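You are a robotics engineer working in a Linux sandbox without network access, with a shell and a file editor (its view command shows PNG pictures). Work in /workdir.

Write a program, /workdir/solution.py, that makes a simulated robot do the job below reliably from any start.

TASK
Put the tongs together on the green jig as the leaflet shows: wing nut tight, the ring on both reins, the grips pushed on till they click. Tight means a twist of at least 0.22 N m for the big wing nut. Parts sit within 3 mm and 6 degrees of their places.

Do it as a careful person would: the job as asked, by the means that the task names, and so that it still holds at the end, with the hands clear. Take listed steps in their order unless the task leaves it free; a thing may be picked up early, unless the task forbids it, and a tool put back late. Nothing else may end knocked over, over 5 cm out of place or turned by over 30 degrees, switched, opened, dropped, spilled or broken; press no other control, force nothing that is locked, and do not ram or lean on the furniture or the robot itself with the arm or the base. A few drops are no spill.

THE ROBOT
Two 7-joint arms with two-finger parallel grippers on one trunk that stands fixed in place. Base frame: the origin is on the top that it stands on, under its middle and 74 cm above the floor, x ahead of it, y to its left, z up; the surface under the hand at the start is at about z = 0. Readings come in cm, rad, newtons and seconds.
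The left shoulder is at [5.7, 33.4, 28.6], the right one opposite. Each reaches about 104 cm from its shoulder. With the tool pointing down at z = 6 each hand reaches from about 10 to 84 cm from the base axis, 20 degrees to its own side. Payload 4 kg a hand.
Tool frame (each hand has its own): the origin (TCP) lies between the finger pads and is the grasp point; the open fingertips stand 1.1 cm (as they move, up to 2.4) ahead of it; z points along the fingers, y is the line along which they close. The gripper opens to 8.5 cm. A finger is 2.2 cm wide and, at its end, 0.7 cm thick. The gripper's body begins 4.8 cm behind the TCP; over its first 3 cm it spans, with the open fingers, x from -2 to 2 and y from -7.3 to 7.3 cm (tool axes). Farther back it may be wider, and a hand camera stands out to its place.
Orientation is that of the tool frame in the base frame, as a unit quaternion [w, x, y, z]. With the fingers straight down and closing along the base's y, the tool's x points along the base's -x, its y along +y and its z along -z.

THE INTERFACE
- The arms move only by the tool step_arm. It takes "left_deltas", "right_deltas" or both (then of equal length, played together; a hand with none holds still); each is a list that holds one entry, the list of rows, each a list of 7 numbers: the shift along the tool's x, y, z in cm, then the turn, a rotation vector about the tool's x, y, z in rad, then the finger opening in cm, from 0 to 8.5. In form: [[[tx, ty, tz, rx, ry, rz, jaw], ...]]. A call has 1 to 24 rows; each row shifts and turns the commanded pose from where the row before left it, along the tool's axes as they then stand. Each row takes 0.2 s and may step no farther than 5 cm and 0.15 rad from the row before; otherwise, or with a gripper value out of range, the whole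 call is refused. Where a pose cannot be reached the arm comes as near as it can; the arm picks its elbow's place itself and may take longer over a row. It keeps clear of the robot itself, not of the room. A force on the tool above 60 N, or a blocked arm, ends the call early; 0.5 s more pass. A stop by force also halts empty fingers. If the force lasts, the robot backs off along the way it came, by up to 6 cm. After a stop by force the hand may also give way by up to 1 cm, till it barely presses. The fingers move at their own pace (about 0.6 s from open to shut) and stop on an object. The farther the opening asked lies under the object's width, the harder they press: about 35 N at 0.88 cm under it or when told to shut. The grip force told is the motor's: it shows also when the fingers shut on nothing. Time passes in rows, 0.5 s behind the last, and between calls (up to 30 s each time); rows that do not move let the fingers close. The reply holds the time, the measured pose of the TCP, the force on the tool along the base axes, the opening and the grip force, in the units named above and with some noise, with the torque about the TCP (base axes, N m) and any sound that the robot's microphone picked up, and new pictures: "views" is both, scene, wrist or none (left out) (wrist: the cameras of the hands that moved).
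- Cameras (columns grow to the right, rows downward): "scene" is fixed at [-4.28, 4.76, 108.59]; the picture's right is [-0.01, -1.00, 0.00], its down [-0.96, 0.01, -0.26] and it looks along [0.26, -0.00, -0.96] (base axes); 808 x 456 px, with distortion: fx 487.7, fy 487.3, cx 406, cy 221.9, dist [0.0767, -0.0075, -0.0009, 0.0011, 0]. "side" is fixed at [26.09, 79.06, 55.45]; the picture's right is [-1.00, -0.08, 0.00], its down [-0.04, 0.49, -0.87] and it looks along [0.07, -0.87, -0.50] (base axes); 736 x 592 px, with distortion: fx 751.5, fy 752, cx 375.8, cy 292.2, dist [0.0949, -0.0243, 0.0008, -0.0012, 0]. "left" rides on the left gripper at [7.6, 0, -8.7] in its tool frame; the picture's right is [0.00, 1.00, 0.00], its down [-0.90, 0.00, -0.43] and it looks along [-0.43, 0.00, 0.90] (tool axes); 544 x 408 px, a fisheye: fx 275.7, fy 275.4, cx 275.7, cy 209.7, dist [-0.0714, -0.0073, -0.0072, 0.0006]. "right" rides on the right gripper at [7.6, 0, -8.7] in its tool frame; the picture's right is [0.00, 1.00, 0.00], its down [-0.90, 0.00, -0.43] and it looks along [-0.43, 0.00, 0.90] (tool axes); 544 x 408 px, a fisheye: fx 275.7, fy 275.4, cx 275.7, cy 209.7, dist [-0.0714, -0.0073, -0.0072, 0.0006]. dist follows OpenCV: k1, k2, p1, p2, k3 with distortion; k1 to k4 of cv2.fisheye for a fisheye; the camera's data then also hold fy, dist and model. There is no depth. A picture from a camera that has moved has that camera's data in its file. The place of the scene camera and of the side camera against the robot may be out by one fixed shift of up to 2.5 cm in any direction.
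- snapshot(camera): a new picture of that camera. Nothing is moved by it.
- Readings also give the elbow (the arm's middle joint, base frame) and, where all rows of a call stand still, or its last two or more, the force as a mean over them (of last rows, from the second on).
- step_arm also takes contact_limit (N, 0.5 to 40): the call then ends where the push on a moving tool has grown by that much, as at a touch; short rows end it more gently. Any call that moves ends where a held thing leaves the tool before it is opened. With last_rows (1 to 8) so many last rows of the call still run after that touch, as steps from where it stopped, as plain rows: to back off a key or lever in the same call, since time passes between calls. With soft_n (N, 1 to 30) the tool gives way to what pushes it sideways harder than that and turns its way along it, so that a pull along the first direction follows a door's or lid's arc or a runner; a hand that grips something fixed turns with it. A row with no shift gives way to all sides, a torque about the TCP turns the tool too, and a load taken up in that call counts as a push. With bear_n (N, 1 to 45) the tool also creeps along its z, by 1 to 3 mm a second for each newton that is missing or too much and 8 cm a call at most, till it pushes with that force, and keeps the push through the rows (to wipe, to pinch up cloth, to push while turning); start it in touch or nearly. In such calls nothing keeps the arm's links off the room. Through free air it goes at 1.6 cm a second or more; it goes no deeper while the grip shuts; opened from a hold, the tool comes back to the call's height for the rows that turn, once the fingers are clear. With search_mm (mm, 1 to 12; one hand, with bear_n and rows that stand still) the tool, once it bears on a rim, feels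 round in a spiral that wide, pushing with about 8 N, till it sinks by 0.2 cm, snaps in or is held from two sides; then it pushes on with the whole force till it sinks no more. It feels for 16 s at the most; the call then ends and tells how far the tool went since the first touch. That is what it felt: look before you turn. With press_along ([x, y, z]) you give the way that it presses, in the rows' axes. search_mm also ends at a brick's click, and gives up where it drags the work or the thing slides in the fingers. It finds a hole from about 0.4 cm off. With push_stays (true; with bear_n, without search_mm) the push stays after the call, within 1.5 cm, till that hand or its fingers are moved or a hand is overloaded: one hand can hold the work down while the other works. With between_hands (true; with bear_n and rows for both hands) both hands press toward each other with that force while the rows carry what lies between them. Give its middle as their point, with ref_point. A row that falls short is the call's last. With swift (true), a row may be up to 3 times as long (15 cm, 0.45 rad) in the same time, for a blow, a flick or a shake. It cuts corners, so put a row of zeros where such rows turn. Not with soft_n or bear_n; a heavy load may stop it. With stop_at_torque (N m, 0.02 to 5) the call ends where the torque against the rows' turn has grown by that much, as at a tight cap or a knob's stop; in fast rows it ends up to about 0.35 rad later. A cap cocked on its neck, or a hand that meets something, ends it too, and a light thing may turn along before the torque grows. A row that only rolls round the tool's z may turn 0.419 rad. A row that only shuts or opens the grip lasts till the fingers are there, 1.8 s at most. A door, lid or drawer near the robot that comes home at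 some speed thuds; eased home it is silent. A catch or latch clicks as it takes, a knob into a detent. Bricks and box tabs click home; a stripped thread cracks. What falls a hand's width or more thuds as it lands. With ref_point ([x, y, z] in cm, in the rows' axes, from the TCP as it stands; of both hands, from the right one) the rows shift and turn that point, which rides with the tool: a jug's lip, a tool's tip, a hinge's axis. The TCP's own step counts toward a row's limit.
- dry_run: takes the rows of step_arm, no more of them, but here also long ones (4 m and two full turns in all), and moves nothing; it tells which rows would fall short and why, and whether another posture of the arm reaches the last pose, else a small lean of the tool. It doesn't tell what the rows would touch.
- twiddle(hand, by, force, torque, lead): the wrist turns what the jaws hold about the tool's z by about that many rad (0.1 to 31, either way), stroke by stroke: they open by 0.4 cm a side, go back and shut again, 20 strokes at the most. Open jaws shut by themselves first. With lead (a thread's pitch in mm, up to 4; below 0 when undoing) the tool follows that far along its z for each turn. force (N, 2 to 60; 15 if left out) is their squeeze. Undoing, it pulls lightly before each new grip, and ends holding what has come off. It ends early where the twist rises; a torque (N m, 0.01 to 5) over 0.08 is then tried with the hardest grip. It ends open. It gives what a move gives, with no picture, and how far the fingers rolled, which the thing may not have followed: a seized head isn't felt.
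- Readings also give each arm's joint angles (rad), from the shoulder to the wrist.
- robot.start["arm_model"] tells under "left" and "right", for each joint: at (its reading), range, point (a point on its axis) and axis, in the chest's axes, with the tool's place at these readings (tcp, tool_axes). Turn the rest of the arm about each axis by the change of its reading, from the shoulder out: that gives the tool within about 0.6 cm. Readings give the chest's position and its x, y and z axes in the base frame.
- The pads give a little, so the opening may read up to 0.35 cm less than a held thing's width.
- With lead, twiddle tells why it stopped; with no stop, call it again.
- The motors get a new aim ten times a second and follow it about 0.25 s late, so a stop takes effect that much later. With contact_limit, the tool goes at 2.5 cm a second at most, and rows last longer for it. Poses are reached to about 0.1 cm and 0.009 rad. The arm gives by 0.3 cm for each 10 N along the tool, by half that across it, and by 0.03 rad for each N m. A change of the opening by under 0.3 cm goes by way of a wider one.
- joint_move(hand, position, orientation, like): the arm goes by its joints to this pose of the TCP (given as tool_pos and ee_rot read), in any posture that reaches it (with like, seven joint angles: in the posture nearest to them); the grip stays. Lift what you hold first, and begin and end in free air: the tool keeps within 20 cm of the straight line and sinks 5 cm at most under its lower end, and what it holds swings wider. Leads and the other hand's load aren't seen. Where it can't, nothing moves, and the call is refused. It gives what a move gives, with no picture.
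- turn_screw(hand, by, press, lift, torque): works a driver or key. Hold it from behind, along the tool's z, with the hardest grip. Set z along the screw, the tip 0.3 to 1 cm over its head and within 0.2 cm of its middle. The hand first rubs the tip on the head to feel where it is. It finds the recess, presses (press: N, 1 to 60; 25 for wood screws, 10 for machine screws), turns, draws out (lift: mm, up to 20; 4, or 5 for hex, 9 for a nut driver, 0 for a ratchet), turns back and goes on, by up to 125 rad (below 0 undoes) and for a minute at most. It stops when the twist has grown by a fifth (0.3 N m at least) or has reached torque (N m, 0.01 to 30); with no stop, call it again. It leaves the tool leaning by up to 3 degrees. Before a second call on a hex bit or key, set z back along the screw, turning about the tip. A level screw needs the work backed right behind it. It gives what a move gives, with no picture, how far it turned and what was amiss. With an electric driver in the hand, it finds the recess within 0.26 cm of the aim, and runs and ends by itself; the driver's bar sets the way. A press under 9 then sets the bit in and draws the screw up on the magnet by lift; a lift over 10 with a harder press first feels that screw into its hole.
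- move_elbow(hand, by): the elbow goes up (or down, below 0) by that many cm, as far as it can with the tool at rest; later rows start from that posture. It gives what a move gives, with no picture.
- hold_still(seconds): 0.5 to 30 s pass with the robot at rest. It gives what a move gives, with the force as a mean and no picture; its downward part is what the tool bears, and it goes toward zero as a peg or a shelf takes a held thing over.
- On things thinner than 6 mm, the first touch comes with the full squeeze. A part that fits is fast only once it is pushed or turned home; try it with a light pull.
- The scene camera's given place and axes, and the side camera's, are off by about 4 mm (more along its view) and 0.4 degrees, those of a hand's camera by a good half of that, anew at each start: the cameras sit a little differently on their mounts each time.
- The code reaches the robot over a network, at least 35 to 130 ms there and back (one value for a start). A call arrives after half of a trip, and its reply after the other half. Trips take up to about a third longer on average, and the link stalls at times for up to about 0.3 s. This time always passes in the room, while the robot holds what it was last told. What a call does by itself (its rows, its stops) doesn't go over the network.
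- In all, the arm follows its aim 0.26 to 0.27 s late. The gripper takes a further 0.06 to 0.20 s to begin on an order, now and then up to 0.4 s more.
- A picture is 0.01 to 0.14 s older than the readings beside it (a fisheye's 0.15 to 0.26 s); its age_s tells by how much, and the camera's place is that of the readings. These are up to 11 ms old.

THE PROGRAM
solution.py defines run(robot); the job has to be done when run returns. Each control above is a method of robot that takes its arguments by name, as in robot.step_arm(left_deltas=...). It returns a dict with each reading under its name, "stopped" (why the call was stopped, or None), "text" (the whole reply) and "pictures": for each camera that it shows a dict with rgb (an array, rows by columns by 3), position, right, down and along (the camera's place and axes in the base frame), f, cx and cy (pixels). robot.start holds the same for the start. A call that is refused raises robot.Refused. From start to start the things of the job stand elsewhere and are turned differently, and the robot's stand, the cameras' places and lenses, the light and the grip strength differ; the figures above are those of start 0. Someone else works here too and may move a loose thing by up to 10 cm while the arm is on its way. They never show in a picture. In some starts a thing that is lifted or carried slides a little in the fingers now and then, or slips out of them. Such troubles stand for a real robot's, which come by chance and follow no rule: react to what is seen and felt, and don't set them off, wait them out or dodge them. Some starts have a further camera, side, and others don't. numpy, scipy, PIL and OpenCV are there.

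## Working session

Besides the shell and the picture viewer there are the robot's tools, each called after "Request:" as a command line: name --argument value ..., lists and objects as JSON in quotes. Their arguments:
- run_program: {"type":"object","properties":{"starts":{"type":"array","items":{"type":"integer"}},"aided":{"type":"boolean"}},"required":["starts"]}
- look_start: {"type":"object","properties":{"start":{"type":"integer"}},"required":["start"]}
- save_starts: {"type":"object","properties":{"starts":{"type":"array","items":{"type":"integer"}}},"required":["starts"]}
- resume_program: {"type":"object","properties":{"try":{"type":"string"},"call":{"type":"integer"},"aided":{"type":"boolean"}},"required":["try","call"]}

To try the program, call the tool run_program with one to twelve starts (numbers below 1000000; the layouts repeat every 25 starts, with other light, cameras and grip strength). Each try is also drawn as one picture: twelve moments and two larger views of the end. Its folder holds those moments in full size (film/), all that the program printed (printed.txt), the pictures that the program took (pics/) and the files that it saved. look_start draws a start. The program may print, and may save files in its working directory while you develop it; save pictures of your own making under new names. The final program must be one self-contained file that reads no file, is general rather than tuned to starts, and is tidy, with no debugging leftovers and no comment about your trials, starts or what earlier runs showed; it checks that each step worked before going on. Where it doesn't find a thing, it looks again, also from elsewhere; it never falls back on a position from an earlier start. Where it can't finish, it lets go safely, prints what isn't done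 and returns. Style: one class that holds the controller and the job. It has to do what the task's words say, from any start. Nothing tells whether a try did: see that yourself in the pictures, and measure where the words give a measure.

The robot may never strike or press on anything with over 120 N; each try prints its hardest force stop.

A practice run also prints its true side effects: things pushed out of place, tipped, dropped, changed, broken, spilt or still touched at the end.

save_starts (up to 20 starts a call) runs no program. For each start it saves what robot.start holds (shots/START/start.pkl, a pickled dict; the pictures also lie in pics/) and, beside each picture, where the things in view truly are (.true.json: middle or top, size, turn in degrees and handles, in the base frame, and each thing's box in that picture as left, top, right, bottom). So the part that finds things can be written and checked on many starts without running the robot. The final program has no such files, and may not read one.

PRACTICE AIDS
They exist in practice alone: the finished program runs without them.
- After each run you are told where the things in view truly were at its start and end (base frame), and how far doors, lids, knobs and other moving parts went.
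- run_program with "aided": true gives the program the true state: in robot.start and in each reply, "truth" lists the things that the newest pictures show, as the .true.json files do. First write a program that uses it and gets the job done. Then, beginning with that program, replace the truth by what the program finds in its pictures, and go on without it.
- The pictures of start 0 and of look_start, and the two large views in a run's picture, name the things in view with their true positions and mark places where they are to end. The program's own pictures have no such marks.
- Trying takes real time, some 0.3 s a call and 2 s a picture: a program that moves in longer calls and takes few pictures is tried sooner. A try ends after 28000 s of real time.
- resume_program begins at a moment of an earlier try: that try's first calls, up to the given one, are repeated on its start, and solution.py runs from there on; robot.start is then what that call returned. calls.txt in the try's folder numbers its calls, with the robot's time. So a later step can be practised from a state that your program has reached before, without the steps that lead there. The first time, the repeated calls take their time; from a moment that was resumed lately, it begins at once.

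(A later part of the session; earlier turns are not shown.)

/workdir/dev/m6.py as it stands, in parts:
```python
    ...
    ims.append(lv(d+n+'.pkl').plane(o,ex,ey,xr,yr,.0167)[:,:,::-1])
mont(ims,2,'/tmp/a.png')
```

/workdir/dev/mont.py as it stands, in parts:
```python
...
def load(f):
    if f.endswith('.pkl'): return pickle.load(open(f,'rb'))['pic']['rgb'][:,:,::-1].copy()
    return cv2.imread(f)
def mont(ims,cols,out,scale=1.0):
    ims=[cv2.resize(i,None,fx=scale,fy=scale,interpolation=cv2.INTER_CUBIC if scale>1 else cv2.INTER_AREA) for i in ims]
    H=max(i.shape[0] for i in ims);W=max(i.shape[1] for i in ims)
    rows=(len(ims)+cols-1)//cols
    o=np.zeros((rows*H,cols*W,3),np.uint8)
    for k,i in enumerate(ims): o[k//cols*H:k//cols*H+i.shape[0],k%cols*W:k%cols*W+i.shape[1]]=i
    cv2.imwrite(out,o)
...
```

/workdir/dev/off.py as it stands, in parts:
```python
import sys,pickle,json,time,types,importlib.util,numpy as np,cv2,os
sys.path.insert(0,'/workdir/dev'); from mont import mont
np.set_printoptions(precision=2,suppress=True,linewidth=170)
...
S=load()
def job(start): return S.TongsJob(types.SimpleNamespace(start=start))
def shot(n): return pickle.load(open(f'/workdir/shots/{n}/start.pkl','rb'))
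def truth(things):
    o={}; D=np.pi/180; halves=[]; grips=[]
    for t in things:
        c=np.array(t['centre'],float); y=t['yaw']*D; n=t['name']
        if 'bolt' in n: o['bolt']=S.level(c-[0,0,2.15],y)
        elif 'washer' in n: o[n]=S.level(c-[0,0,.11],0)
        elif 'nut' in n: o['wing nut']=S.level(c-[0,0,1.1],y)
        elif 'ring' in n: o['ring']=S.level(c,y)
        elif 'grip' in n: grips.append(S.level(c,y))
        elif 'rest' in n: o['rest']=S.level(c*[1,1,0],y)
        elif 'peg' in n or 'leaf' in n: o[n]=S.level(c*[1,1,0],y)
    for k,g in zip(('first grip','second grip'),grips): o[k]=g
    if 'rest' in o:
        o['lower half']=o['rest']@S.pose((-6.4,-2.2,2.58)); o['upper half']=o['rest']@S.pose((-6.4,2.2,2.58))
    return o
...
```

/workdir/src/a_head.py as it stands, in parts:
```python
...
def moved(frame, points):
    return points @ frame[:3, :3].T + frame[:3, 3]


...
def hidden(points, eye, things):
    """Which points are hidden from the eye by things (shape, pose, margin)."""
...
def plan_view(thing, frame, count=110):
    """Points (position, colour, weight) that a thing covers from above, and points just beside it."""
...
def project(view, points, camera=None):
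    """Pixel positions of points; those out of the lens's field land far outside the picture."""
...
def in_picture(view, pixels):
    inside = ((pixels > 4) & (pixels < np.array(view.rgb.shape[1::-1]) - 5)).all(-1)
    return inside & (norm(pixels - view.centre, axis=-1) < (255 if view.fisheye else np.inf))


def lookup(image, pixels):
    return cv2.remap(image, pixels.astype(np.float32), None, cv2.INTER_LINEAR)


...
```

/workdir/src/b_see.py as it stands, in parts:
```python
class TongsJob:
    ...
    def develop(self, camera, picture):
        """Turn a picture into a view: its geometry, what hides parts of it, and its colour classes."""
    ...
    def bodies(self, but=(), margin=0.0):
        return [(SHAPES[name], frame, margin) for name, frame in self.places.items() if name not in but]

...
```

```bash
cd /workdir; cat dev/base2.py dev/kin2.py; cat solution.py | head -150
```

```text
import pickle, time
import numpy as np, cv2
from scipy.spatial.transform import Rotation as Rot
np.set_printoptions(precision=3,suppress=True,linewidth=160)
def quat(q): return Rot.from_quat([q[1],q[2],q[3],q[0]]).as_matrix()
def rotv(v): return Rot.from_rotvec(v).as_matrix()
def logr(R): return Rot.from_matrix(R).as_rotvec()
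def rz(a): return rotv([0,0,a])
DOWN=np.diag([-1.,1,-1]); D=np.pi/180; Z=np.array([0,0,1.])
def down(yaw=0,pitch=0): return rz(yaw)@rotv([0,-pitch,0])@DOWN
def tip(w): return 1.1+(np.sqrt(5.715**2-(w/2-.49)**2)-4.3)*.92
class H:
    def __init__(s,robot,h):
        s.robot=robot; s.h=h; s.r=robot.start; s.jaw=min(8.5,s.r[h+'_gripper_width']); s.sync()
    def sync(s): s.cp,s.cR=s.pos,s.rot
    pos=property(lambda s:np.array(s.r[s.h+'_tool_pos'],float))
    rot=property(lambda s:quat(s.r[s.h+'_ee_rot']))
    def show(s,tag=''):
        r=s.r;h=s.h
        print(h[0],tag,s.pos,'e',(s.pos-s.cp).round(2),logr(s.rot@s.cR.T),'F',r[h+'_force'],'T',r[h+'_ft_torque'],'w',r[h+'_gripper_width'],r[h+'_grip_force'],(r['stopped'] or '')[:75],*[f'{k}={v}' for k,v in r.items() if not k.startswith(('left','right','chest','stopped')) and k not in('stopped','text','time','pictures','truth')])
    def move(s,p=None,R=None,jaw=None,step=3.,turn=.14,rest=0,tag=None,**kw):
        p0,R0=s.cp,s.cR
        p=p0 if p is None else np.array(p,float); R=R0 if R is None else R
        if jaw is not None: s.jaw=jaw
        w=logr(R0.T@R)
        n=int(max(1,np.ceil(np.linalg.norm(p-p0)/step),np.ceil(np.linalg.norm(w)/turn)))
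        rows=[list(map(float,[*((R0@rotv(w*i/n)).T@(p-p0)/n),*(w/n),s.jaw])) for i in range(n)]+[[0,0,0,0,0,0,s.jaw]]*rest
        s.cp,s.cR=p,R
        for i in range(0,len(rows),24):
            s.r=s.robot.step_arm(**{s.h+'_deltas':[rows[i:i+24]]},**kw)
            if s.r['stopped']: break
        if tag is not None or s.r['stopped']: s.show(tag or '')
        if s.r['stopped'] or np.linalg.norm(s.pos-s.cp)>.8: s.sync()
        return s.r
    def grip(s,w,tag='grip'): s.move(jaw=w,rest=2,tag=tag)
    def fine(s,p,R=None,n=3,drop=.3,tag=None):
        R=s.cR if R is None else R
        s.move(p+Z*drop*(n+1),R,step=2); s.move(p+Z*drop*n,R,tag=tag)
        for k in range(n-1,-1,-1):
            s.move(p+Z*drop*k+s.cp-s.pos,s.cR@s.rot.T@R,tag=tag and tag+str((s.pos-p).round(2)))
    def snap(s,name,cam=None):
        cam=cam or s.h
        r=s.robot.snapshot(camera=cam); p=r['pictures'][cam]
        pickle.dump(dict(pic=p,r={k:v for k,v in r.items() if k!='pictures'},last={k:v for k,v in s.r.items() if k!='pictures'}),open(name+'.pkl','wb'))
        return p
    def truth(s,name): return [(t['centre'],t['yaw'],t['tilt']) for t in s.r['truth'] if name in t['name']]
def rv(v): return cv2.Rodrigues(np.asarray(v,float))[0]
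class Kin:
    def __init__(s,start,h):
        m=start['arm_model'][h]; c=np.array(start['chest position']); s.side=1 if h=='left' else -1
        s.at=np.array(m['at']); s.lim=np.array(m['range']); s.pt=np.array(m['point'])+c; s.ax=np.array(m['axis']); s.ax/=np.linalg.norm(s.ax,axis=1)[:,None]
        s.tcp=np.array(m['tcp'])+c; s.R=np.array(m['tool_axes']).T; s.sh=np.array([*s.pt[0,:2],s.pt[1,2]])
    def fk(s,q):
        R=np.eye(3);t=np.zeros(3);P=[];A=[]
        for i in range(7):
            P.append(R@s.pt[i]+t);A.append(R@s.ax[i]); Q=rv(s.ax[i]*(q[i]-s.at[i])); t=t+R@(s.pt[i]-Q@s.pt[i]); R=R@Q
        return R@s.tcp+t,R@s.R,np.array(P),np.array(A)
    def ik(s,p,R,swing):
        w=p-30.95*R[:,2]-s.sh; u=w/np.linalg.norm(w); n=np.cross(Z,u); n=rv(u*-swing*s.side)@(n/np.linalg.norm(n))
        q=np.array([-s.side*np.arctan2(w[1],w[0]),.7,0,1.7,0,.8,0])
        for it in range(40):
            t,Q,P,A=s.fk(q)
            if it==0: q[6]=logr(Q.T@R)[2]*np.sign(A[6]@Q[:,2]); continue
            e=np.r_[(p-t)/30,logr(R@Q.T),(s.sh-P[3])@n/30]
            if np.abs(e).max()<1e-3: return (q+np.pi)%(2*np.pi)-np.pi
            J=np.vstack([np.cross(A,t-P).T/30,A.T,np.cross(A,P[3]-P)@n/30*(np.arange(7)<3)])
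            d=J.T@np.linalg.solve(J@J.T+1e-3*np.eye(7),e); q=q+d*min(1,.5/np.abs(d).max())
    def best(s,p,R):
        out=[]
        for sw in (.25,0,.5,-.25,.75):
            q=s.ik(p,R,sw)
            if q is not None:
                m=np.minimum(q-s.lim[:,0],s.lim[:,1]-q); out.append((abs(sw-.25)+5*np.maximum(0,[.4,.2,.4,.05,.4,.25,.4]-m).sum(),q))
        return min(out,key=lambda o:o[0])[1]
def travel(s,p,R):
    if not hasattr(s,'kin'): s.kin=Kin(s.robot.start0,s.h)
    p=np.array(p,float); q=s.kin.best(p,R); t0=s.r['time']; q0=np.array(s.r[s.h+'_joint angles'])
    path=np.array([s.kin.fk(q0+(q-q0)*t)[0] for t in np.linspace(0,1,9)])
    s.r=s.robot.joint_move(hand=s.h,position=p.tolist(),orientation=np.roll(Rot.from_matrix(R).as_quat(),1).tolist(),like=q.tolist())
    s.cp,s.cR=p,R; s.show('jm'); 0 and print('    want',q.round(2),'got',np.round(s.r[s.h+'_joint angles'],2),'dq',np.abs(q-q0).max().round(2),'t',s.r['time'],'zmin',path[:,2].min().round(1))
H.travel=travel
def call(s,rows,tag,**kw):
    t=s.r['time']; s.r=s.robot.step_arm(**{s.h+'_deltas':[rows]},**kw); s.sync(); s.show(f'{tag} {s.r["time"]-t:.1f}s')
H.call=call
def search(s,n=4,mm=4,**kw): s.call([[0,0,0,0,0,0,s.jaw]]*2,'search',bear_n=n,search_mm=mm,**kw)
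H.search=search
J=np.array([39.49,-.97,0]); JY=-89.85*D; JR=rz(JY)
import pickle, time
import numpy as np, cv2
from scipy.spatial.transform import Rotation as Rot
np.set_printoptions(precision=3,suppress=True,linewidth=160)
def quat(q): return Rot.from_quat([q[1],q[2],q[3],q[0]]).as_matrix()
def rotv(v): return Rot.from_rotvec(v).as_matrix()
def logr(R): return Rot.from_matrix(R).as_rotvec()
def rz(a): return rotv([0,0,a])
DOWN=np.diag([-1.,1,-1]); D=np.pi/180; Z=np.array([0,0,1.])
def down(yaw=0,pitch=0): return rz(yaw)@rotv([0,-pitch,0])@DOWN
def tip(w): return 1.1+(np.sqrt(5.715**2-(w/2-.49)**2)-4.3)*.92
class H:
    def __init__(s,robot,h):
        s.robot=robot; s.h=h; s.r=robot.start; s.jaw=min(8.5,s.r[h+'_gripper_width']); s.sync()
    def sync(s): s.cp,s.cR=s.pos,s.rot
    pos=property(lambda s:np.array(s.r[s.h+'_tool_pos'],float))
    rot=property(lambda s:quat(s.r[s.h+'_ee_rot']))
    def show(s,tag=''):
        r=s.r;h=s.h
        print(h[0],tag,s.pos,'e',(s.pos-s.cp).round(2),logr(s.rot@s.cR.T),'F',r[h+'_force'],'T',r[h+'_ft_torque'],'w',r[h+'_gripper_width'],r[h+'_grip_force'],(r['stopped'] or '')[:75],*[f'{k}={v}' for k,v in r.items() if not k.startswith(('left','right','chest','stopped')) and k not in('stopped','text','time','pictures','truth')])
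    def move(s,p=None,R=None,jaw=None,step=3.,turn=.14,rest=0,tag=None,**kw):
        p0,R0=s.cp,s.cR
        p=p0 if p is None else np.array(p,float); R=R0 if R is None else R
        if jaw is not None: s.jaw=jaw
        w=logr(R0.T@R)
        n=int(max(1,np.ceil(np.linalg.norm(p-p0)/step),np.ceil(np.linalg.norm(w)/turn)))
        rows=[list(map(float,[*((R0@rotv(w*i/n)).T@(p-p0)/n),*(w/n),s.jaw])) for i in range(n)]+[[0,0,0,0,0,0,s.jaw]]*rest
        s.cp,s.cR=p,R
        for i in range(0,len(rows),24):
            s.r=s.robot.step_arm(**{s.h+'_deltas':[rows[i:i+24]]},**kw)
            if s.r['stopped']: break
        if tag is not None or s.r['stopped']: s.show(tag or '')
        if s.r['stopped'] or np.linalg.norm(s.pos-s.cp)>.8: s.sync()
        return s.r
    def grip(s,w,tag='grip'): s.move(jaw=w,rest=2,tag=tag)
    def fine(s,p,R=None,n=3,drop=.3,tag=None):
        R=s.cR if R is None else R
        s.move(p+Z*drop*(n+1),R,step=2); s.move(p+Z*drop*n,R,tag=tag)
        for k in range(n-1,-1,-1):
            s.move(p+Z*drop*k+s.cp-s.pos,s.cR@s.rot.T@R,tag=tag and tag+str((s.pos-p).round(2)))
    def snap(s,name,cam=None):
        cam=cam or s.h
        r=s.robot.snapshot(camera=cam); p=r['pictures'][cam]
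        pickle.dump(dict(pic=p,r={k:v for k,v in r.items() if k!='pictures'},last={k:v for k,v in s.r.items() if k!='pictures'}),open(name+'.pkl','wb'))
        return p
    def truth(s,name): return [(t['centre'],t['yaw'],t['tilt']) for t in s.r['truth'] if name in t['name']]
def rv(v): return cv2.Rodrigues(np.asarray(v,float))[0]
class Kin:
    def __init__(s,start,h):
        m=start['arm_model'][h]; c=np.array(start['chest position']); s.side=1 if h=='left' else -1
        s.at=np.array(m['at']); s.lim=np.array(m['range']); s.pt=np.array(m['point'])+c; s.ax=np.array(m['axis']); s.ax/=np.linalg.norm(s.ax,axis=1)[:,None]
        s.tcp=np.array(m['tcp'])+c; s.R=np.array(m['tool_axes']).T; s.sh=np.array([*s.pt[0,:2],s.pt[1,2]])
    def fk(s,q):
        R=np.eye(3);t=np.zeros(3);P=[];A=[]
        for i in range(7):
            P.append(R@s.pt[i]+t);A.append(R@s.ax[i]); Q=rv(s.ax[i]*(q[i]-s.at[i])); t=t+R@(s.pt[i]-Q@s.pt[i]); R=R@Q
        return R@s.tcp+t,R@s.R,np.array(P),np.array(A)
    def ik(s,p,R,swing):
        w=p-30.95*R[:,2]-s.sh; u=w/np.linalg.norm(w); n=np.cross(Z,u); n=rv(u*-swing*s.side)@(n/np.linalg.norm(n))
        q=np.array([-s.side*np.arctan2(w[1],w[0]),.7,0,1.7,0,.8,0])
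        for it in range(40):
            t,Q,P,A=s.fk(q)
            if it==0: q[6]=logr(Q.T@R)[2]*np.sign(A[6]@Q[:,2]); continue
            e=np.r_[(p-t)/30,logr(R@Q.T),(s.sh-P[3])@n/30]
            if np.abs(e).max()<1e-3: return (q+np.pi)%(2*np.pi)-np.pi
            J=np.vstack([np.cross(A,t-P).T/30,A.T,np.cross(A,P[3]-P)@n/30*(np.arange(7)<3)])
            d=J.T@np.linalg.solve(J@J.T+1e-3*np.eye(7),e); q=q+d*min(1,.5/np.abs(d).max())
    def best(s,p,R):
        out=[]
        for sw in (.25,0,.5,-.25,.75):
            q=s.ik(p,R,sw)
            if q is not None:
                m=np.minimum(q-s.lim[:,0],s.lim[:,1]-q); out.append((abs(sw-.25)+5*np.maximum(0,[.4,.2,.4,.05,.4,.25,.4]-m).sum(),q))
        return min(out,key=lambda o:o[0])[1]
def travel(s,p,R):
    if not hasattr(s,'kin'): s.kin=Kin(s.robot.start0,s.h)
    p=np.array(p,float); q=s.kin.best(p,R); t0=s.r['time']; q0=np.array(s.r[s.h+'_joint angles'])
    path=np.array([s.kin.fk(q0+(q-q0)*t)[0] for t in np.linspace(0,1,9)])
    s.r=s.robot.joint_move(hand=s.h,position=p.tolist(),orientation=np.roll(Rot.from_matrix(R).as_quat(),1).tolist(),like=q.tolist())
    s.cp,s.cR=p,R; s.show('jm'); 0 and print('    want',q.round(2),'got',np.round(s.r[s.h+'_joint angles'],2),'dq',np.abs(q-q0).max().round(2),'t',s.r['time'],'zmin',path[:,2].min().round(1))
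H.travel=travel
def call(s,rows,tag,**kw):
    t=s.r['time']; s.r=s.robot.step_arm(**{s.h+'_deltas':[rows]},**kw); s.sync(); s.show(f'{tag} {s.r["time"]-t:.1f}s')
H.call=call
def search(s,n=4,mm=4,**kw): s.call([[0,0,0,0,0,0,s.jaw]]*2,'search',bear_n=n,search_mm=mm,**kw)
H.search=search
J=np.array([39.49,-.97,0]); JY=-89.85*D; JR=rz(JY)
def jl(t): return [((JR.T@(np.array(c)-J)).round(2).tolist(),y,k) for c,y,k in t]
def run(robot):
    robot.start0=robot.start
    R=H(robot,'right'); R.jaw=5.4
    zt=.35+tip(6.6)-1+5.08
    R.move(J+JR@[17.1,0,zt],down(JY),rest=2); R.grip(8); R.move(R.cp+6*Z,rest=2); print(jl(R.truth('ring')))
    G=np.array([39.6,-38.2,0]); a=-103*D
    R.travel(G+Z*12,down(a)); R.move(jaw=4); gz=.35+2.39
    R.fine(G+Z*gz); R.snap('g_pre'); R.grip(0); R.move(R.cp+10*Z); R.snap('g_held'); print(R.truth('grip'))
    zt=gz-1.1+5.08
    R.travel(J+JR@[29,2.32,13],down(JY)); R.fine(J+JR@[28.6,2.32,zt]); R.snap('g_front'); print(jl(R.truth('grip')),jl(R.truth('half')))
    print('FRONT')
    for x in (27.8,27,26,25,24.6,24.4,24.2,24,23.8,23.6,23.4,23.2,23):
        R.move(J+JR@[x,2.32,zt],step=.4,rest=2,tag=f'x{x}'); print(jl(R.truth('grip'))[1],jl(R.truth('half')),jl(R.truth('bolt')))
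        if R.r['stopped'] or abs(R.r['right_force'][1])>30: break
    R.snap('g_on'); R.snap('g_side','side')
```

View /workdir/start0/pics/000_scene.png

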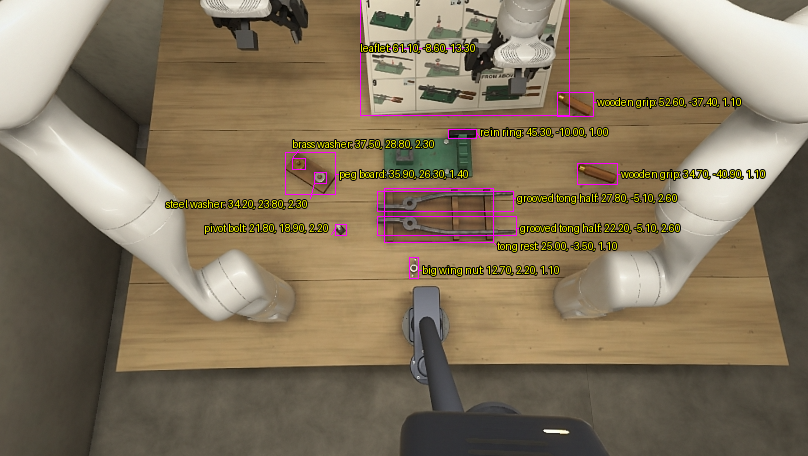

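View /workdir/start0/pics/000_side.png

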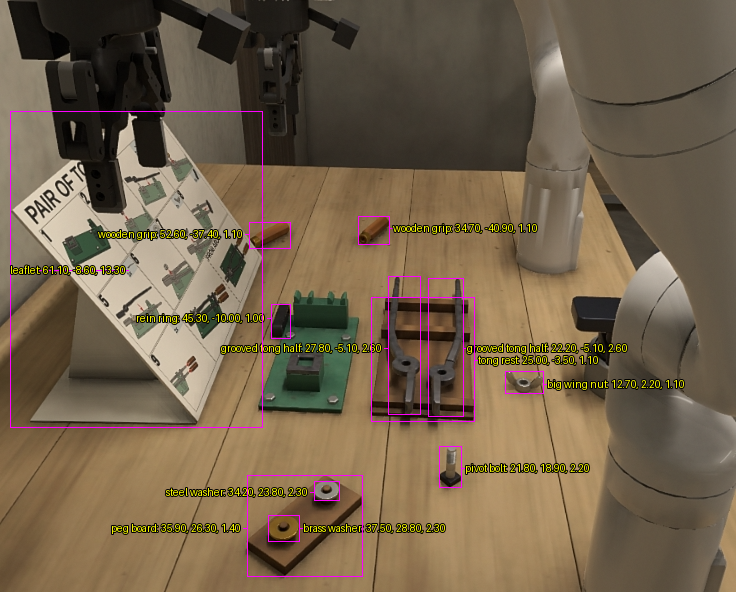

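```bash
cd /workdir; cat dev/mont.py; ls runs/019_start1 runs/019_start1/* | head -60; cat shots/1/pics/000_scene.true.json | head -c 2500; python3 -c "
import pickle
s=pickle.load(open('shots/1/start.pkl','rb'))
print(s.keys()); print({k:v for k,v in s['pictures']['left'].items() if k!='rgb'}); print(s['text'])"
```

```text
import sys,pickle,cv2,numpy as np
def load(f):
    if f.endswith('.pkl'): return pickle.load(open(f,'rb'))['pic']['rgb'][:,:,::-1].copy()
    return cv2.imread(f)
def mont(ims,cols,out,scale=1.0):
    ims=[cv2.resize(i,None,fx=scale,fy=scale,interpolation=cv2.INTER_CUBIC if scale>1 else cv2.INTER_AREA) for i in ims]
    H=max(i.shape[0] for i in ims);W=max(i.shape[1] for i in ims)
    rows=(len(ims)+cols-1)//cols
    o=np.zeros((rows*H,cols*W,3),np.uint8)
    for k,i in enumerate(ims): o[k//cols*H:k//cols*H+i.shape[0],k%cols*W:k%cols*W+i.shape[1]]=i
    cv2.imwrite(out,o)
if __name__=='__main__':
    mont([load(f) for f in sys.argv[4:]],int(sys.argv[2]),sys.argv[1],float(sys.argv[3]))
runs/019_start1/calls.txt
runs/019_start1/film.png
runs/019_start1/g_front.pkl
runs/019_start1/g_held.pkl
runs/019_start1/g_on.pkl
runs/019_start1/g_pre.pkl
runs/019_start1/g_side.pkl
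runs/019_start1/printed.txt
runs/019_start1/solution.py

runs/019_start1:
calls.txt
film
film.png
g_front.pkl
g_held.pkl
g_on.pkl
g_pre.pkl
g_side.pkl
pics
printed.txt
solution.py

runs/019_start1/film:
00_370s.png
01_370s.png
02_389s.png
03_389s.png
04_389s.png
05_411s.png
06_411s.png
07_434s.png
08_434s.png
09_434s.png
10_455s.png
11_455s.png

runs/019_start1/pics:
289_right.json
289_right.png
292_right.json
292_right.png
300_right.json
300_right.png
314_right.json
314_right.png
315_side.json
315_side.png
{"time_s": 0.0, "things": [{"name": "pivot bolt", "centre": [40.5, 17.0, 2.2], "size": [1.7, 1.7, 4.3], "yaw": 108.0, "tilt": 0, "foot_top_z": [0.0, 4.3], "box": [265, 209, 278, 225]}, {"name": "grooved tong half", "centre": [18.6, -9.3, 2.6], "size": [2.0, 4.3, 31.3], "yaw": -119.0, "tilt": 90, "foot_top_z": [1.6, 3.6], "box": [345, 287, 527, 357]}, {"name": "brass washer", "centre": [36.8, 31.2, 2.3], "size": [2.6, 2.6, 0.2], "yaw": -112.0, "tilt": 0, "foot_top_z": [2.2, 2.4], "box": [178, 237, 195, 252]}, {"name": "grooved tong half", "centre": [23.9, -7.6, 2.6], "size": [2.0, 4.3, 31.3], "yaw": 124.0, "tilt": 90, "foot_top_z": [1.6, 3.6], "box": [337, 242, 501, 339]}, {"name": "steel washer", "centre": [34.5, 25.6, 2.3], "size": [2.3, 2.3, 0.2], "yaw": -112.0, "tilt": 0, "foot_top_z": [2.2, 2.5], "box": [212, 246, 227, 261]}, {"name": "rein ring", "centre": [49.2, 9.3, 1.0], "size": [1.4, 6.6, 2.0], "yaw": -179.0, "tilt": 0, "foot_top_z": [0.0, 2.0], "box": [293, 161, 330, 176]}, {"name": "big wing nut", "centre": [36.5, -20.7, 1.1], "size": [4.7, 1.8, 2.2], "yaw": 66.0, "tilt": 0, "foot_top_z": [0.0, 2.2], "box": [473, 208, 500, 221]}, {"name": "wooden grip", "centre": [27.4, -47.6, 1.1], "size": [2.2, 2.2, 8.5], "yaw": -78.0, "tilt": 90, "foot_top_z": [0.0, 2.2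], "box": [624, 231, 676, 258]}, {"name": "wooden grip", "centre": [39.6, -38.2, 1.1], "size": [2.2, 2.2, 8.5], "yaw": -103.0, "tilt": 90, "foot_top_z": [0.0, 2.2], "box": [554, 178, 605, 195]}, {"name": "leaflet", "centre": [67.2, -13.1, 13.3], "size": [42.0, 19.3, 26.5], "yaw": -93.0, "tilt": 0, "foot_top_z": [0.0, 26.5], "box": [292, -14, 548, 125]}, {"name": "peg board", "centre": [35.6, 28.4, 1.4], "size": [11.0, 5.0, 2.8], "yaw": -112.0, "tilt": 0, "foot_top_z": [0.0, 2.8], "box": [169, 230, 242, 274]}, {"name": "tong rest", "centre": [20.8, -6.9, 1.1], "size": [25.0, 12.0, 2.2], "yaw": -72.0, "tilt": 0, "foot_top_z": [0.0, 2.2], "box": [338, 248, 503, 378]}]}dict_keys(['stopped', 'text', 'time', 'left_tool_pos', 'left_ee_rot', 'left_force', 'left_ft_torque', 'left_gripper_width', 'left_grip_force', 'left_joint angles', 'left_elbow', 'right_tool_pos', 'right_ee_rot', 'right_force', 'right_ft_torque', 'right_gripper_width', 'right_grip_force', 'right_joint angles', 'right_elbow', 'chest position', 'chest axes', 'pictures', 'arm_model'])
{'position': array([34.85, 17.6 , 36.7 ]), 'right': array([-5.0e-04,  1.0e+00,  1.1e-03]), 'down': array([ 0.9025, -0.    ,  0.4308]), 'along': array([ 0.4308,  0.0012, -0.9025]), 'f': 275.7, 'cx': 275.7, 'cy': 209.7, 'fy': 275.4, 'dist': array([-0.0714, -0.0073, -0.0072,  0.0006]), 'model': 'fisheye', 'age_s': 0.226}
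time: 0.0
left_tool_pos: [42.48, 17.63, 28.03]
left_ee_rot: [0.0, 0.0, 1.0, 0.0]
left_force: [-0.2, 0.5, 0.0]
left_ft_torque: [-0.03, 0.0, -0.01]
left_gripper_width: 8.5
left_grip_force: 0.1
left_joint angles: [-0.175, 0.328, -0.766, 1.653, 0.237, 1.257, 2.503]
left_elbow: [18.74, 36.06, 68.45]
right_tool_pos: [43.69, -14.33, 27.37]
right_ee_rot: [0.0, 0.0, 1.0, 0.0]
right_force: [-0.9, 0.8, -0.2]
right_ft_torque: [-0.03, -0.02, 0.02]
right_gripper_width: 8.5
right_grip_force: 0.0
right_joint angles: [-0.005, 0.372, -0.649, 1.593, 0.234, 1.255, 2.457]
right_elbow: [20.74, -33.96, 67.86]
chest position: [0.01, 0.01, 28.58]
chest axes: [[1.0, -0.0002, 0.0], [0.0002, 1.0, 0.0], [0.0, 0.0, 1.0]]
```

```bash
cd /workdir; cat > /tmp/lay.py <<'E'
import sys; sys.path.insert(0,'/workdir/dev')
from off import *
R=pickle.load(open('/tmp/scene.pkl','rb'))
ims=[]
for n,out,T,dt in R[:15]:
    im=np.full((400,560,3),255,np.uint8)
    P=dict(T); P['jig']=[c[k][4] for name,c,k in out if name=='jig'][0]
    def px(p): return np.c_[280-p[:,1]*4.4,380-p[:,0]*4.6].astype(int)
    for name,F in P.items():
        for u in px(S.moved(F,S.SHAPES[name].points)): cv2.circle(im,tuple(map(int,u)),0,{'jig':(0,150,0),'ring':(0,0,0),'wing nut':(255,0,0),'bolt':(255,0,255),'first grip':(0,100,255),'second grip':(0,100,255)}.get(name,(120,120,120)),-1)
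    for u in px(S.moved(P['jig'],np.vstack([S.box(-7.5,28.3,-3.4,3.4,0,0),S.box(24,33,-3.4,3.4,0,0)]))): cv2.circle(im,tuple(map(int,u)),2,(0,0,255),-1)
    for s in (-1,1):
        c=px(np.array([[6,33*s,0]]))[0]; cv2.circle(im,tuple(map(int,c)),int(24*4.5),(200,200,255),1); cv2.circle(im,tuple(map(int,c)),int(6*4.5),(0,0,255),1)
    for u in px(S.TRUNK.points[S.TRUNK.points[:,2]<11]): cv2.circle(im,tuple(map(int,u)),0,(0,0,0),-1)
    cv2.putText(im,str(n),(5,20),0,.7,(0,0,0),2); cv2.rectangle(im,(0,0),(559,399),(0,0,0),1); ims.append(im)
mont(ims,3,'/tmp/a.png')
E
python3 /tmp/lay.py
```

```text
(no output)
```

View /tmp/a.png

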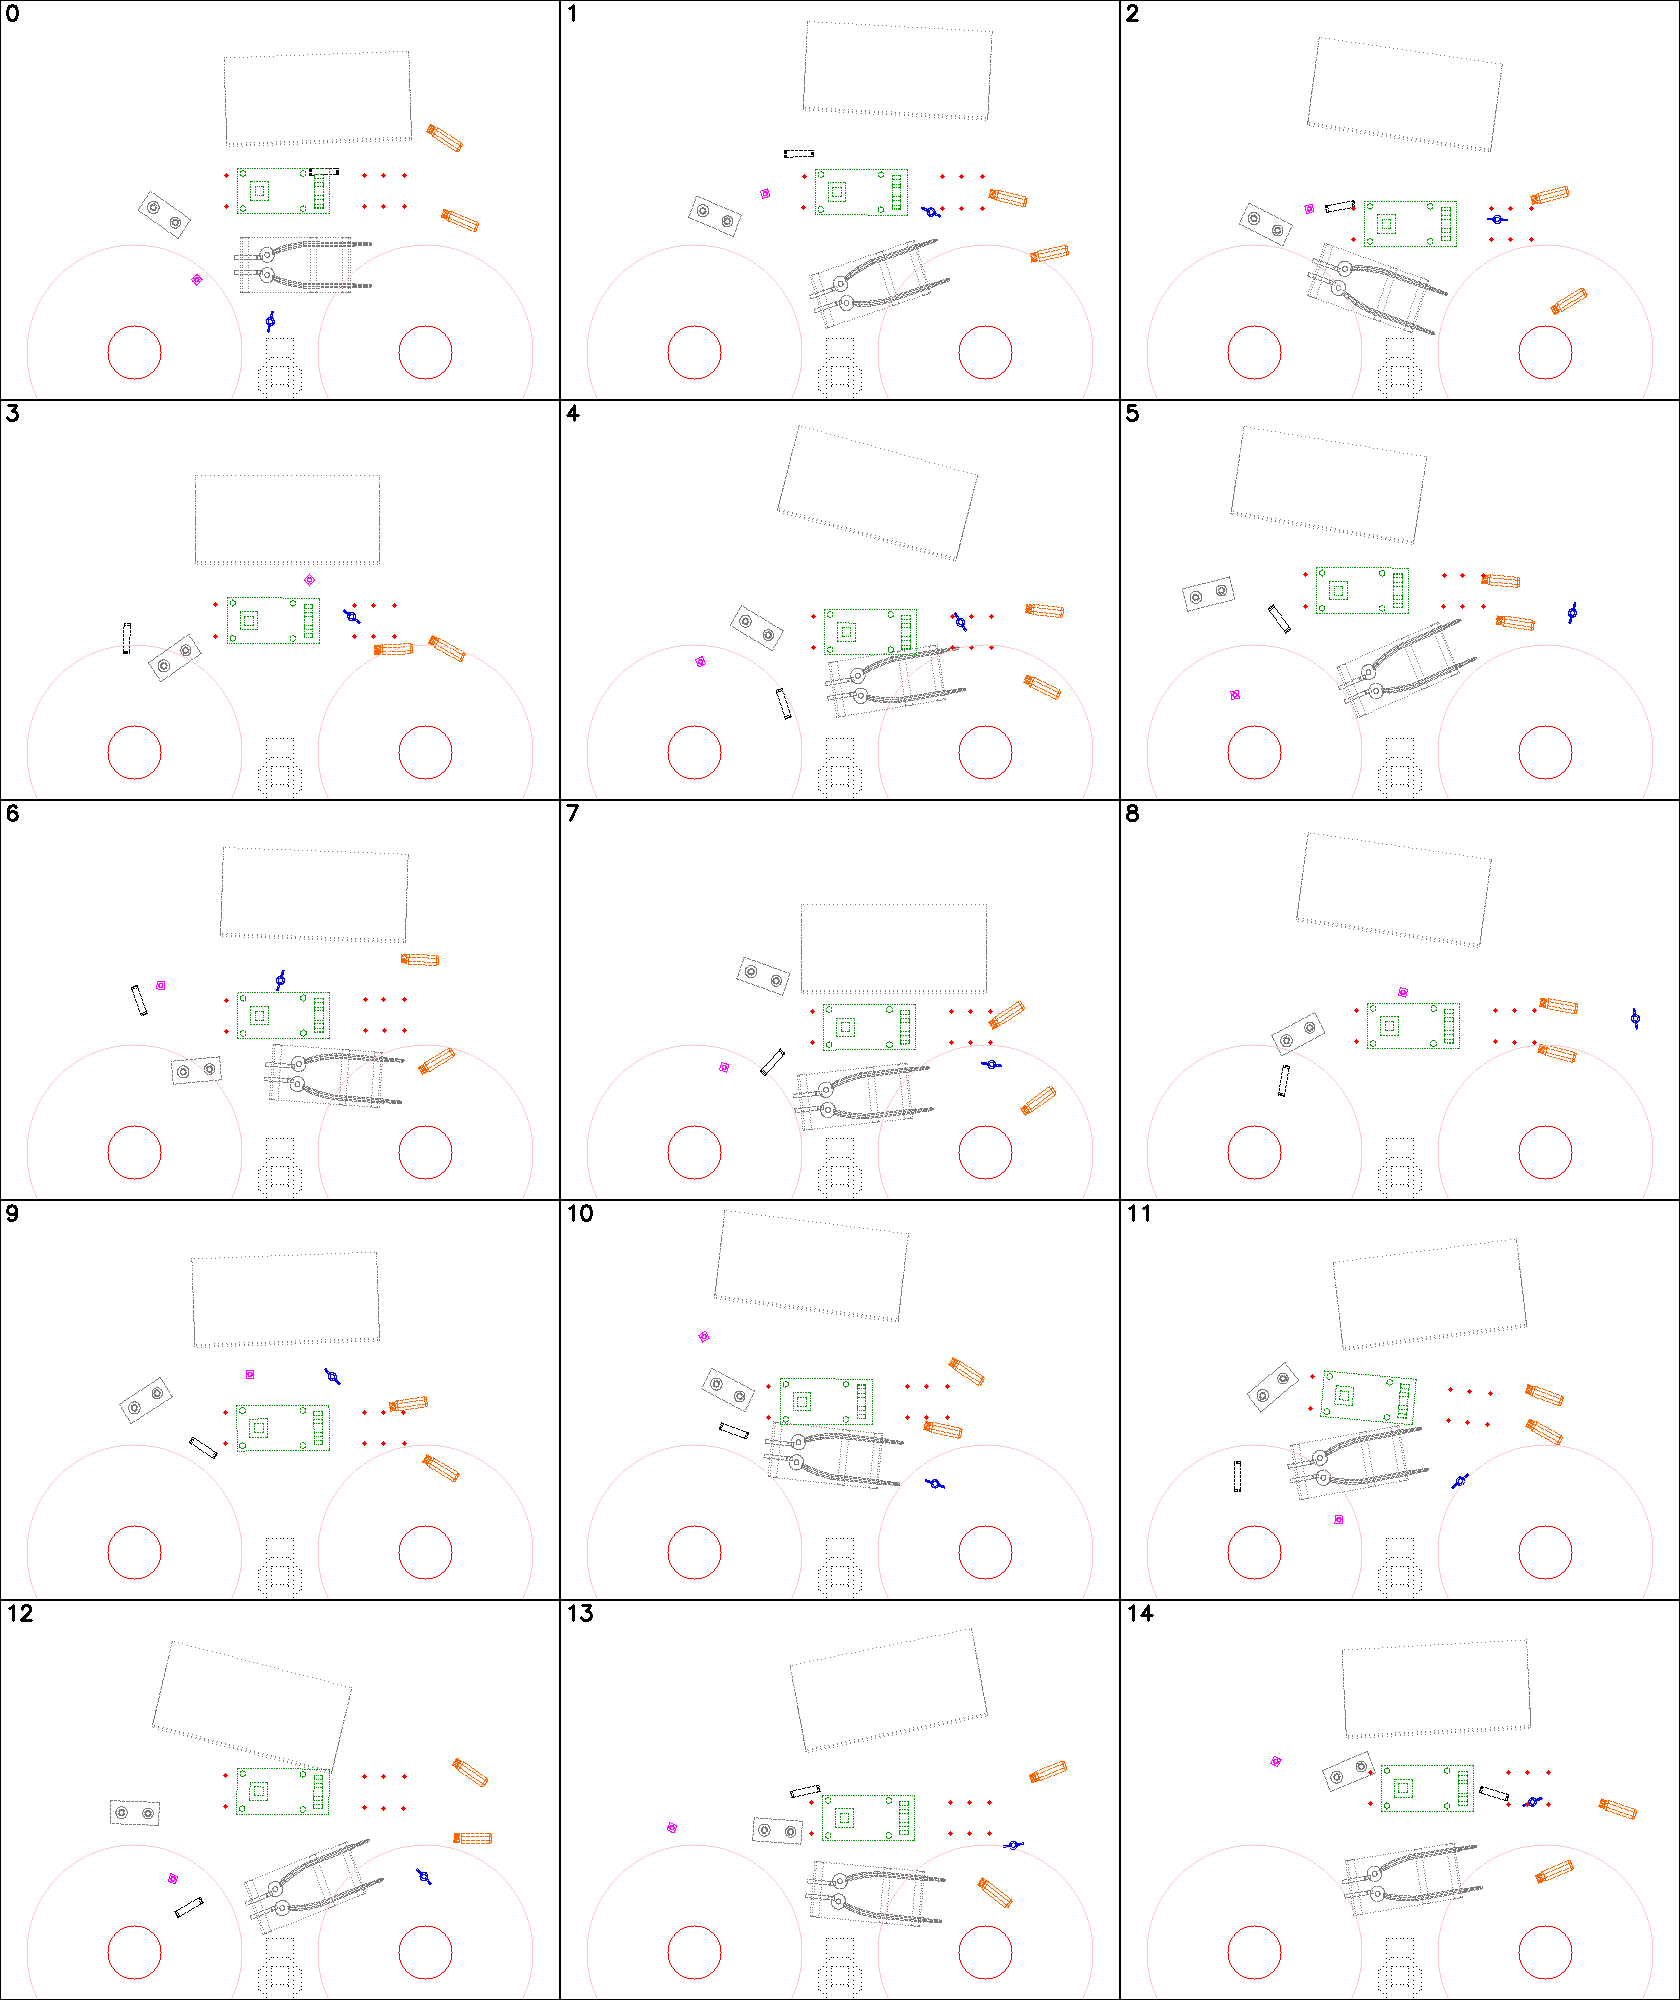

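```bash
cd /workdir; python3 dev/mont.py /tmp/a.png 2 1 shots/{3,8,9,12}/pics/000_scene.png; grep -o '"name": "[a-z ]*"' shots/3/pics/000_scene.true.json | tr '\n' ' '
```

```text
"name": "pivot bolt" "name": "grooved tong half" "name": "brass washer" "name": "grooved tong half" "name": "steel washer" "name": "rein ring" "name": "big wing nut" "name": "wooden grip" "name": "wooden grip" "name": "leaflet" "name": "peg board" 
```

View /tmp/a.png

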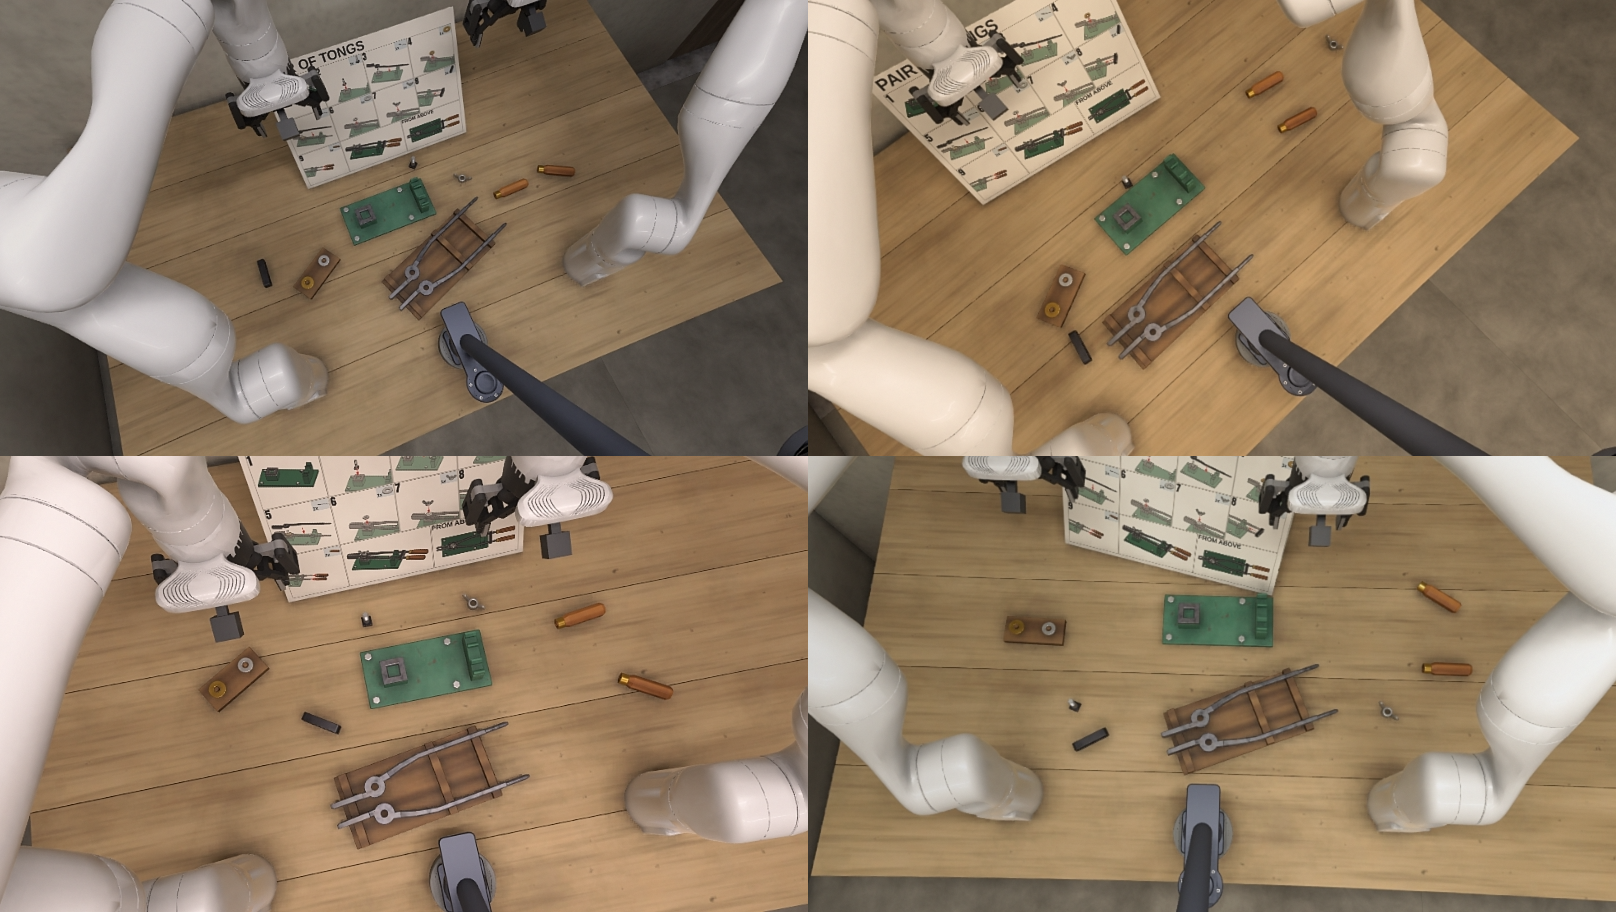

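```bash
cd /workdir; cat > /tmp/col.py <<'E'
import sys; sys.path.insert(0,'/workdir/dev')
from off import *
from collections import defaultdict
R=pickle.load(open('/tmp/scene.pkl','rb'))
A=defaultdict(list); zs=set()
for n,out,T,dt in R:
    for t in json.load(open(f'/workdir/shots/{n}/pics/000_scene.true.json'))['things']:
        if 'leaf' in t['name']: zs.add((tuple(t['foot_top_z']),t['yaw']))
    s=shot(n); j=job(s); P={name:c[k][4] for name,c,k in out if c[k][1]>.68}
    j.places=dict(P); v=j.develop('scene',s['pictures']['scene']); table=j.table_colours['scene']
    logs=np.log(cv2.GaussianBlur(v.rgb,(0,0),.6)+4)-np.log(table+4); tones=np.dstack([logs[...,0]-logs[...,1],logs[...,1]-logs[...,2],logs.mean(2)]).astype(np.float32)
    for name,F in P.items():
        for c in S.COLOURS:
            pts=np.array([sp+F[:3,3] for sp,cc,w in S.plan_view(S.SHAPES[name],F) if cc==c and w>0])
            if not len(pts): continue
            px=S.project(v,pts); ok=S.in_picture(v,px)&~S.hidden(pts,v.camera[:3,3],v.robot+j.bodies((name,),.1))
            if ok.sum()>10: A['scene',name,c].append(np.median(S.lookup(tones,px[ok][None])[0],0))
for k,a in A.items(): print(k,len(a),np.mean(a,0),np.std(a,0))
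print(sorted(zs))
E
python3 /tmp/col.py
```

```text
('scene', 'jig', 'green') 28 [-0.52 -0.09 -0.32] [0.02 0.01 0.05]
('scene', 'jig', 'steel') 28 [-0.17 -0.29 -0.31] [0.01 0.01 0.06]
('scene', 'lower half', 'steel') 23 [-0.11 -0.29 -0.13] [0.01 0.01 0.09]
('scene', 'upper half', 'steel') 29 [-0.11 -0.28 -0.2 ] [0.01 0.01 0.08]
('scene', 'peg board', 'brown') 3 [ 0.12  0.05 -0.46] [0.01 0.01 0.01]
('scene', 'brass washer', 'brass') 27 [ 0.1   0.48 -0.46] [0.01 0.03 0.1 ]
('scene', 'steel washer', 'steel') 25 [-0.12 -0.24  0.09] [0.01 0.02 0.1 ]
('scene', 'first grip', 'orange') 23 [ 0.24  0.25 -0.39] [0.01 0.02 0.08]
('scene', 'first grip', 'brass') 23 [ 0.11  0.46 -0.51] [0.02 0.06 0.09]
('scene', 'second grip', 'orange') 20 [ 0.25  0.22 -0.43] [0.01 0.01 0.07]
('scene', 'second grip', 'brass') 21 [ 0.1   0.44 -0.48] [0.02 0.06 0.08]
('scene', 'ring', 'black') 28 [-0.09 -0.26 -0.84] [0.04 0.04 0.17]
('scene', 'bolt', 'steel') 19 [-0.1  -0.2   0.06] [0.01 0.03 0.1 ]
('scene', 'bolt', 'black') 19 [-0.03 -0.13 -0.82] [0.02 0.04 0.13]
('scene', 'wing nut', 'steel') 13 [-0.09 -0.19  0.01] [0.01 0.01 0.11]
('scene', 'leaflet', 'paper') 7 [-0.13 -0.23  0.38] [0.   0.01 0.05]
[((0.0, 26.5), -105.0), ((0.0, 26.5), -104.0), ((0.0, 26.5), -99.0), ((0.0, 26.5), -98.0), ((0.0, 26.5), -97.0), ((0.0, 26.5), -93.0), ((0.0, 26.5), -92.0), ((0.0, 26.5), -90.0), ((0.0, 26.5), -88.0), ((0.0, 26.5), -87.0), ((0.0, 26.5), -83.0), ((0.0, 26.5), -79.0)]
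```

```bash
cd /workdir; for r in 014 015 016 017; do echo "== $r"; sed -n '/^def run/,$p' runs/${r}_start1/solution.py | cut -c1-230; done; tail -32 runs/017_start1/printed.txt | cut -c1-260
```

```text
== 014
def run(robot):
    robot.start0=robot.start
    R=H(robot,'right'); R.jaw=0
    R.show('start'); print(R.truth('nut'))
    R.grip(6); R.move(J+Z*9.1,down(0),turn=.14,tag='reset')
    for k in range(5):
        R.grip(0)
        R.call([[0,0,.075/8,0,0,np.pi/8,0]]*8,'turn',stop_at_torque=.1); print(R.truth('nut'),R.truth('bolt'),R.r['right_joint angles'][6])
        if R.r['stopped']: print(R.r['stopped']); break
        R.call([[0,0,0,0,0,0,6]]+[[0,0,0,0,0,-np.pi/8,6]]*8,'back'); R.move(J+Z*9.1,down(0))
    print('SEATED')
    for k in range(14):
        R.move(R=R.cR@rz(.05),rest=3,tag='step'); print(R.truth('nut'),R.truth('bolt'))
        if abs(R.r['right_ft_torque'][2])>.45: break
    R.snap('n_side','side')
== 015
def run(robot):
    robot.start0=robot.start
    R=H(robot,'right'); R.jaw=0
    for k in range(24):
        R.move(R=R.cR@rz(.06),rest=3); r=R.r; print(r['right_ft_torque'][2],r['right_gripper_width'],R.truth('nut')[0][1],R.truth('bolt')[0][1],[k+str(v) for k,v in r.items() if 'sound' in k or 'hear' in k])
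        if abs(R.r['right_ft_torque'][2])>2: break
    print(R.r['text'][-400:])
== 016
def run(robot):
    robot.start0=robot.start
    R=H(robot,'right'); R.jaw=0
    R.grip(6); R.move(R.cp+7*Z)
    G=np.array([49.2,9.3,0])
    R.travel(G+Z*12,down(1*D)); R.move(jaw=8)
    R.fine(G+Z*(.35+tip(6.6))); R.snap('r_pre'); R.grip(0); R.move(R.cp+12*Z); R.snap('r_held'); print(R.r['truth'][0].keys(),R.truth('ring'))
    zt=.35+tip(6.6)-1+5.08
    R.travel(J+JR@[26,0,14],down(JY)); R.fine(J+JR@[25.2,0,zt]); R.snap('r_front'); print(jl(R.truth('ring')),jl(R.truth('half')))
    for x in (24.4,23.6,22,20.5,19.5,18.5,17.8,17.1,16.5,16,15.5):
        R.move(J+JR@[x,0,zt],step=.4,contact_limit=6,tag=f'x{x}'); print(jl(R.truth('ring')),jl(R.truth('half')))
        if R.r['stopped']: break
    R.snap('r_on'); R.snap('r_side','side')
== 017
def run(robot):
    robot.start0=robot.start
    R=H(robot,'right'); R.jaw=0
    R.grip(6); R.move(R.cp+7*Z)
    G=np.array([49.2,9.3,0])
    R.travel(G+Z*16,down(1*D)); R.move(jaw=8); R.snap('r_look'); R.move(rest=2); G=np.array(R.truth('ring')[0][0])*[1,1,0]; print(G)
    R.move(G+Z*8)
    R.fine(G+Z*(.35+tip(6.6))); R.snap('r_pre'); R.grip(5.4); R.move(R.cp+12*Z); R.snap('r_held'); print(R.truth('ring'))
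    zt=.35+tip(6.6)-1+5.08
    R.travel(J+JR@[26,0,14],down(JY)); R.fine(J+JR@[25.2,0,zt]); R.snap('r_front'); print(jl(R.truth('ring')),jl(R.truth('half')))
    for x in (24.4,23.6,22,20.5,19.5,18.5,17.8,17.1,16.5,16,15.5):
        R.move(J+JR@[x,0,zt],step=.4,contact_limit=6,tag=f'x{x}'); print(jl(R.truth('ring')),jl(R.truth('half')))
        if R.r['stopped']: break
    R.snap('r_on'); R.snap('r_side','side')
r grip [39.47 -0.98  9.24] e [ 0.   -0.03 -0.03] [-0.001 -0.002  0.003] F [0.2, -0.2, 0.3] T [-0.01, -0.02, -0.01] w 5.99 0.1 
r jm [49.24  9.29 15.98] e [ 0.04 -0.01 -0.02] [-0.     0.002 -0.003] F [0.6, 0.3, 0.2] T [0.02, -0.01, -0.04] w 5.99 0.1 
[49.2  9.3  0. ]
r grip [49.22  9.33  2.17] e [ 0.01 -0.06  0.08] [-0.002  0.002 -0.002] F [0.1, -0.6, 0.7] T [0.0, -0.01, -0.03] w 5.38 0.0 
[([52.6, 0.9, 1.0], -179.0, 0)]
r jm [ 39.58 -26.97  13.92] e [ 0.02 -0.   -0.08] [-0.006 -0.003  0.004] F [-0.4, -0.4, 1.3] T [0.01, 0.01, -0.01] w 5.38 0.0 
[([-1.84, 13.11, 1.0], -179.0, 0)] [([8.13, -0.61, 5.1], -44.0, 90), ([8.23, 0.59, 5.1], 136.0, 90)]
r x24.4 [ 39.54 -25.88   6.18] e [-0.01 -0.51  0.03] [-0.007 -0.001 -0.003] F [-0.6, -0.4, -0.4] T [0.02, -0.03, 0.04] w 5.38 0.1 stopped in row 3 (right hand): the force on the tool changed by as much as 
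[([-1.84, 13.11, 1.0], -179.0, 0)] [([8.13, -0.61, 5.1], -47.0, 90), ([8.23, 0.59, 5.1], 133.0, 90)]
```

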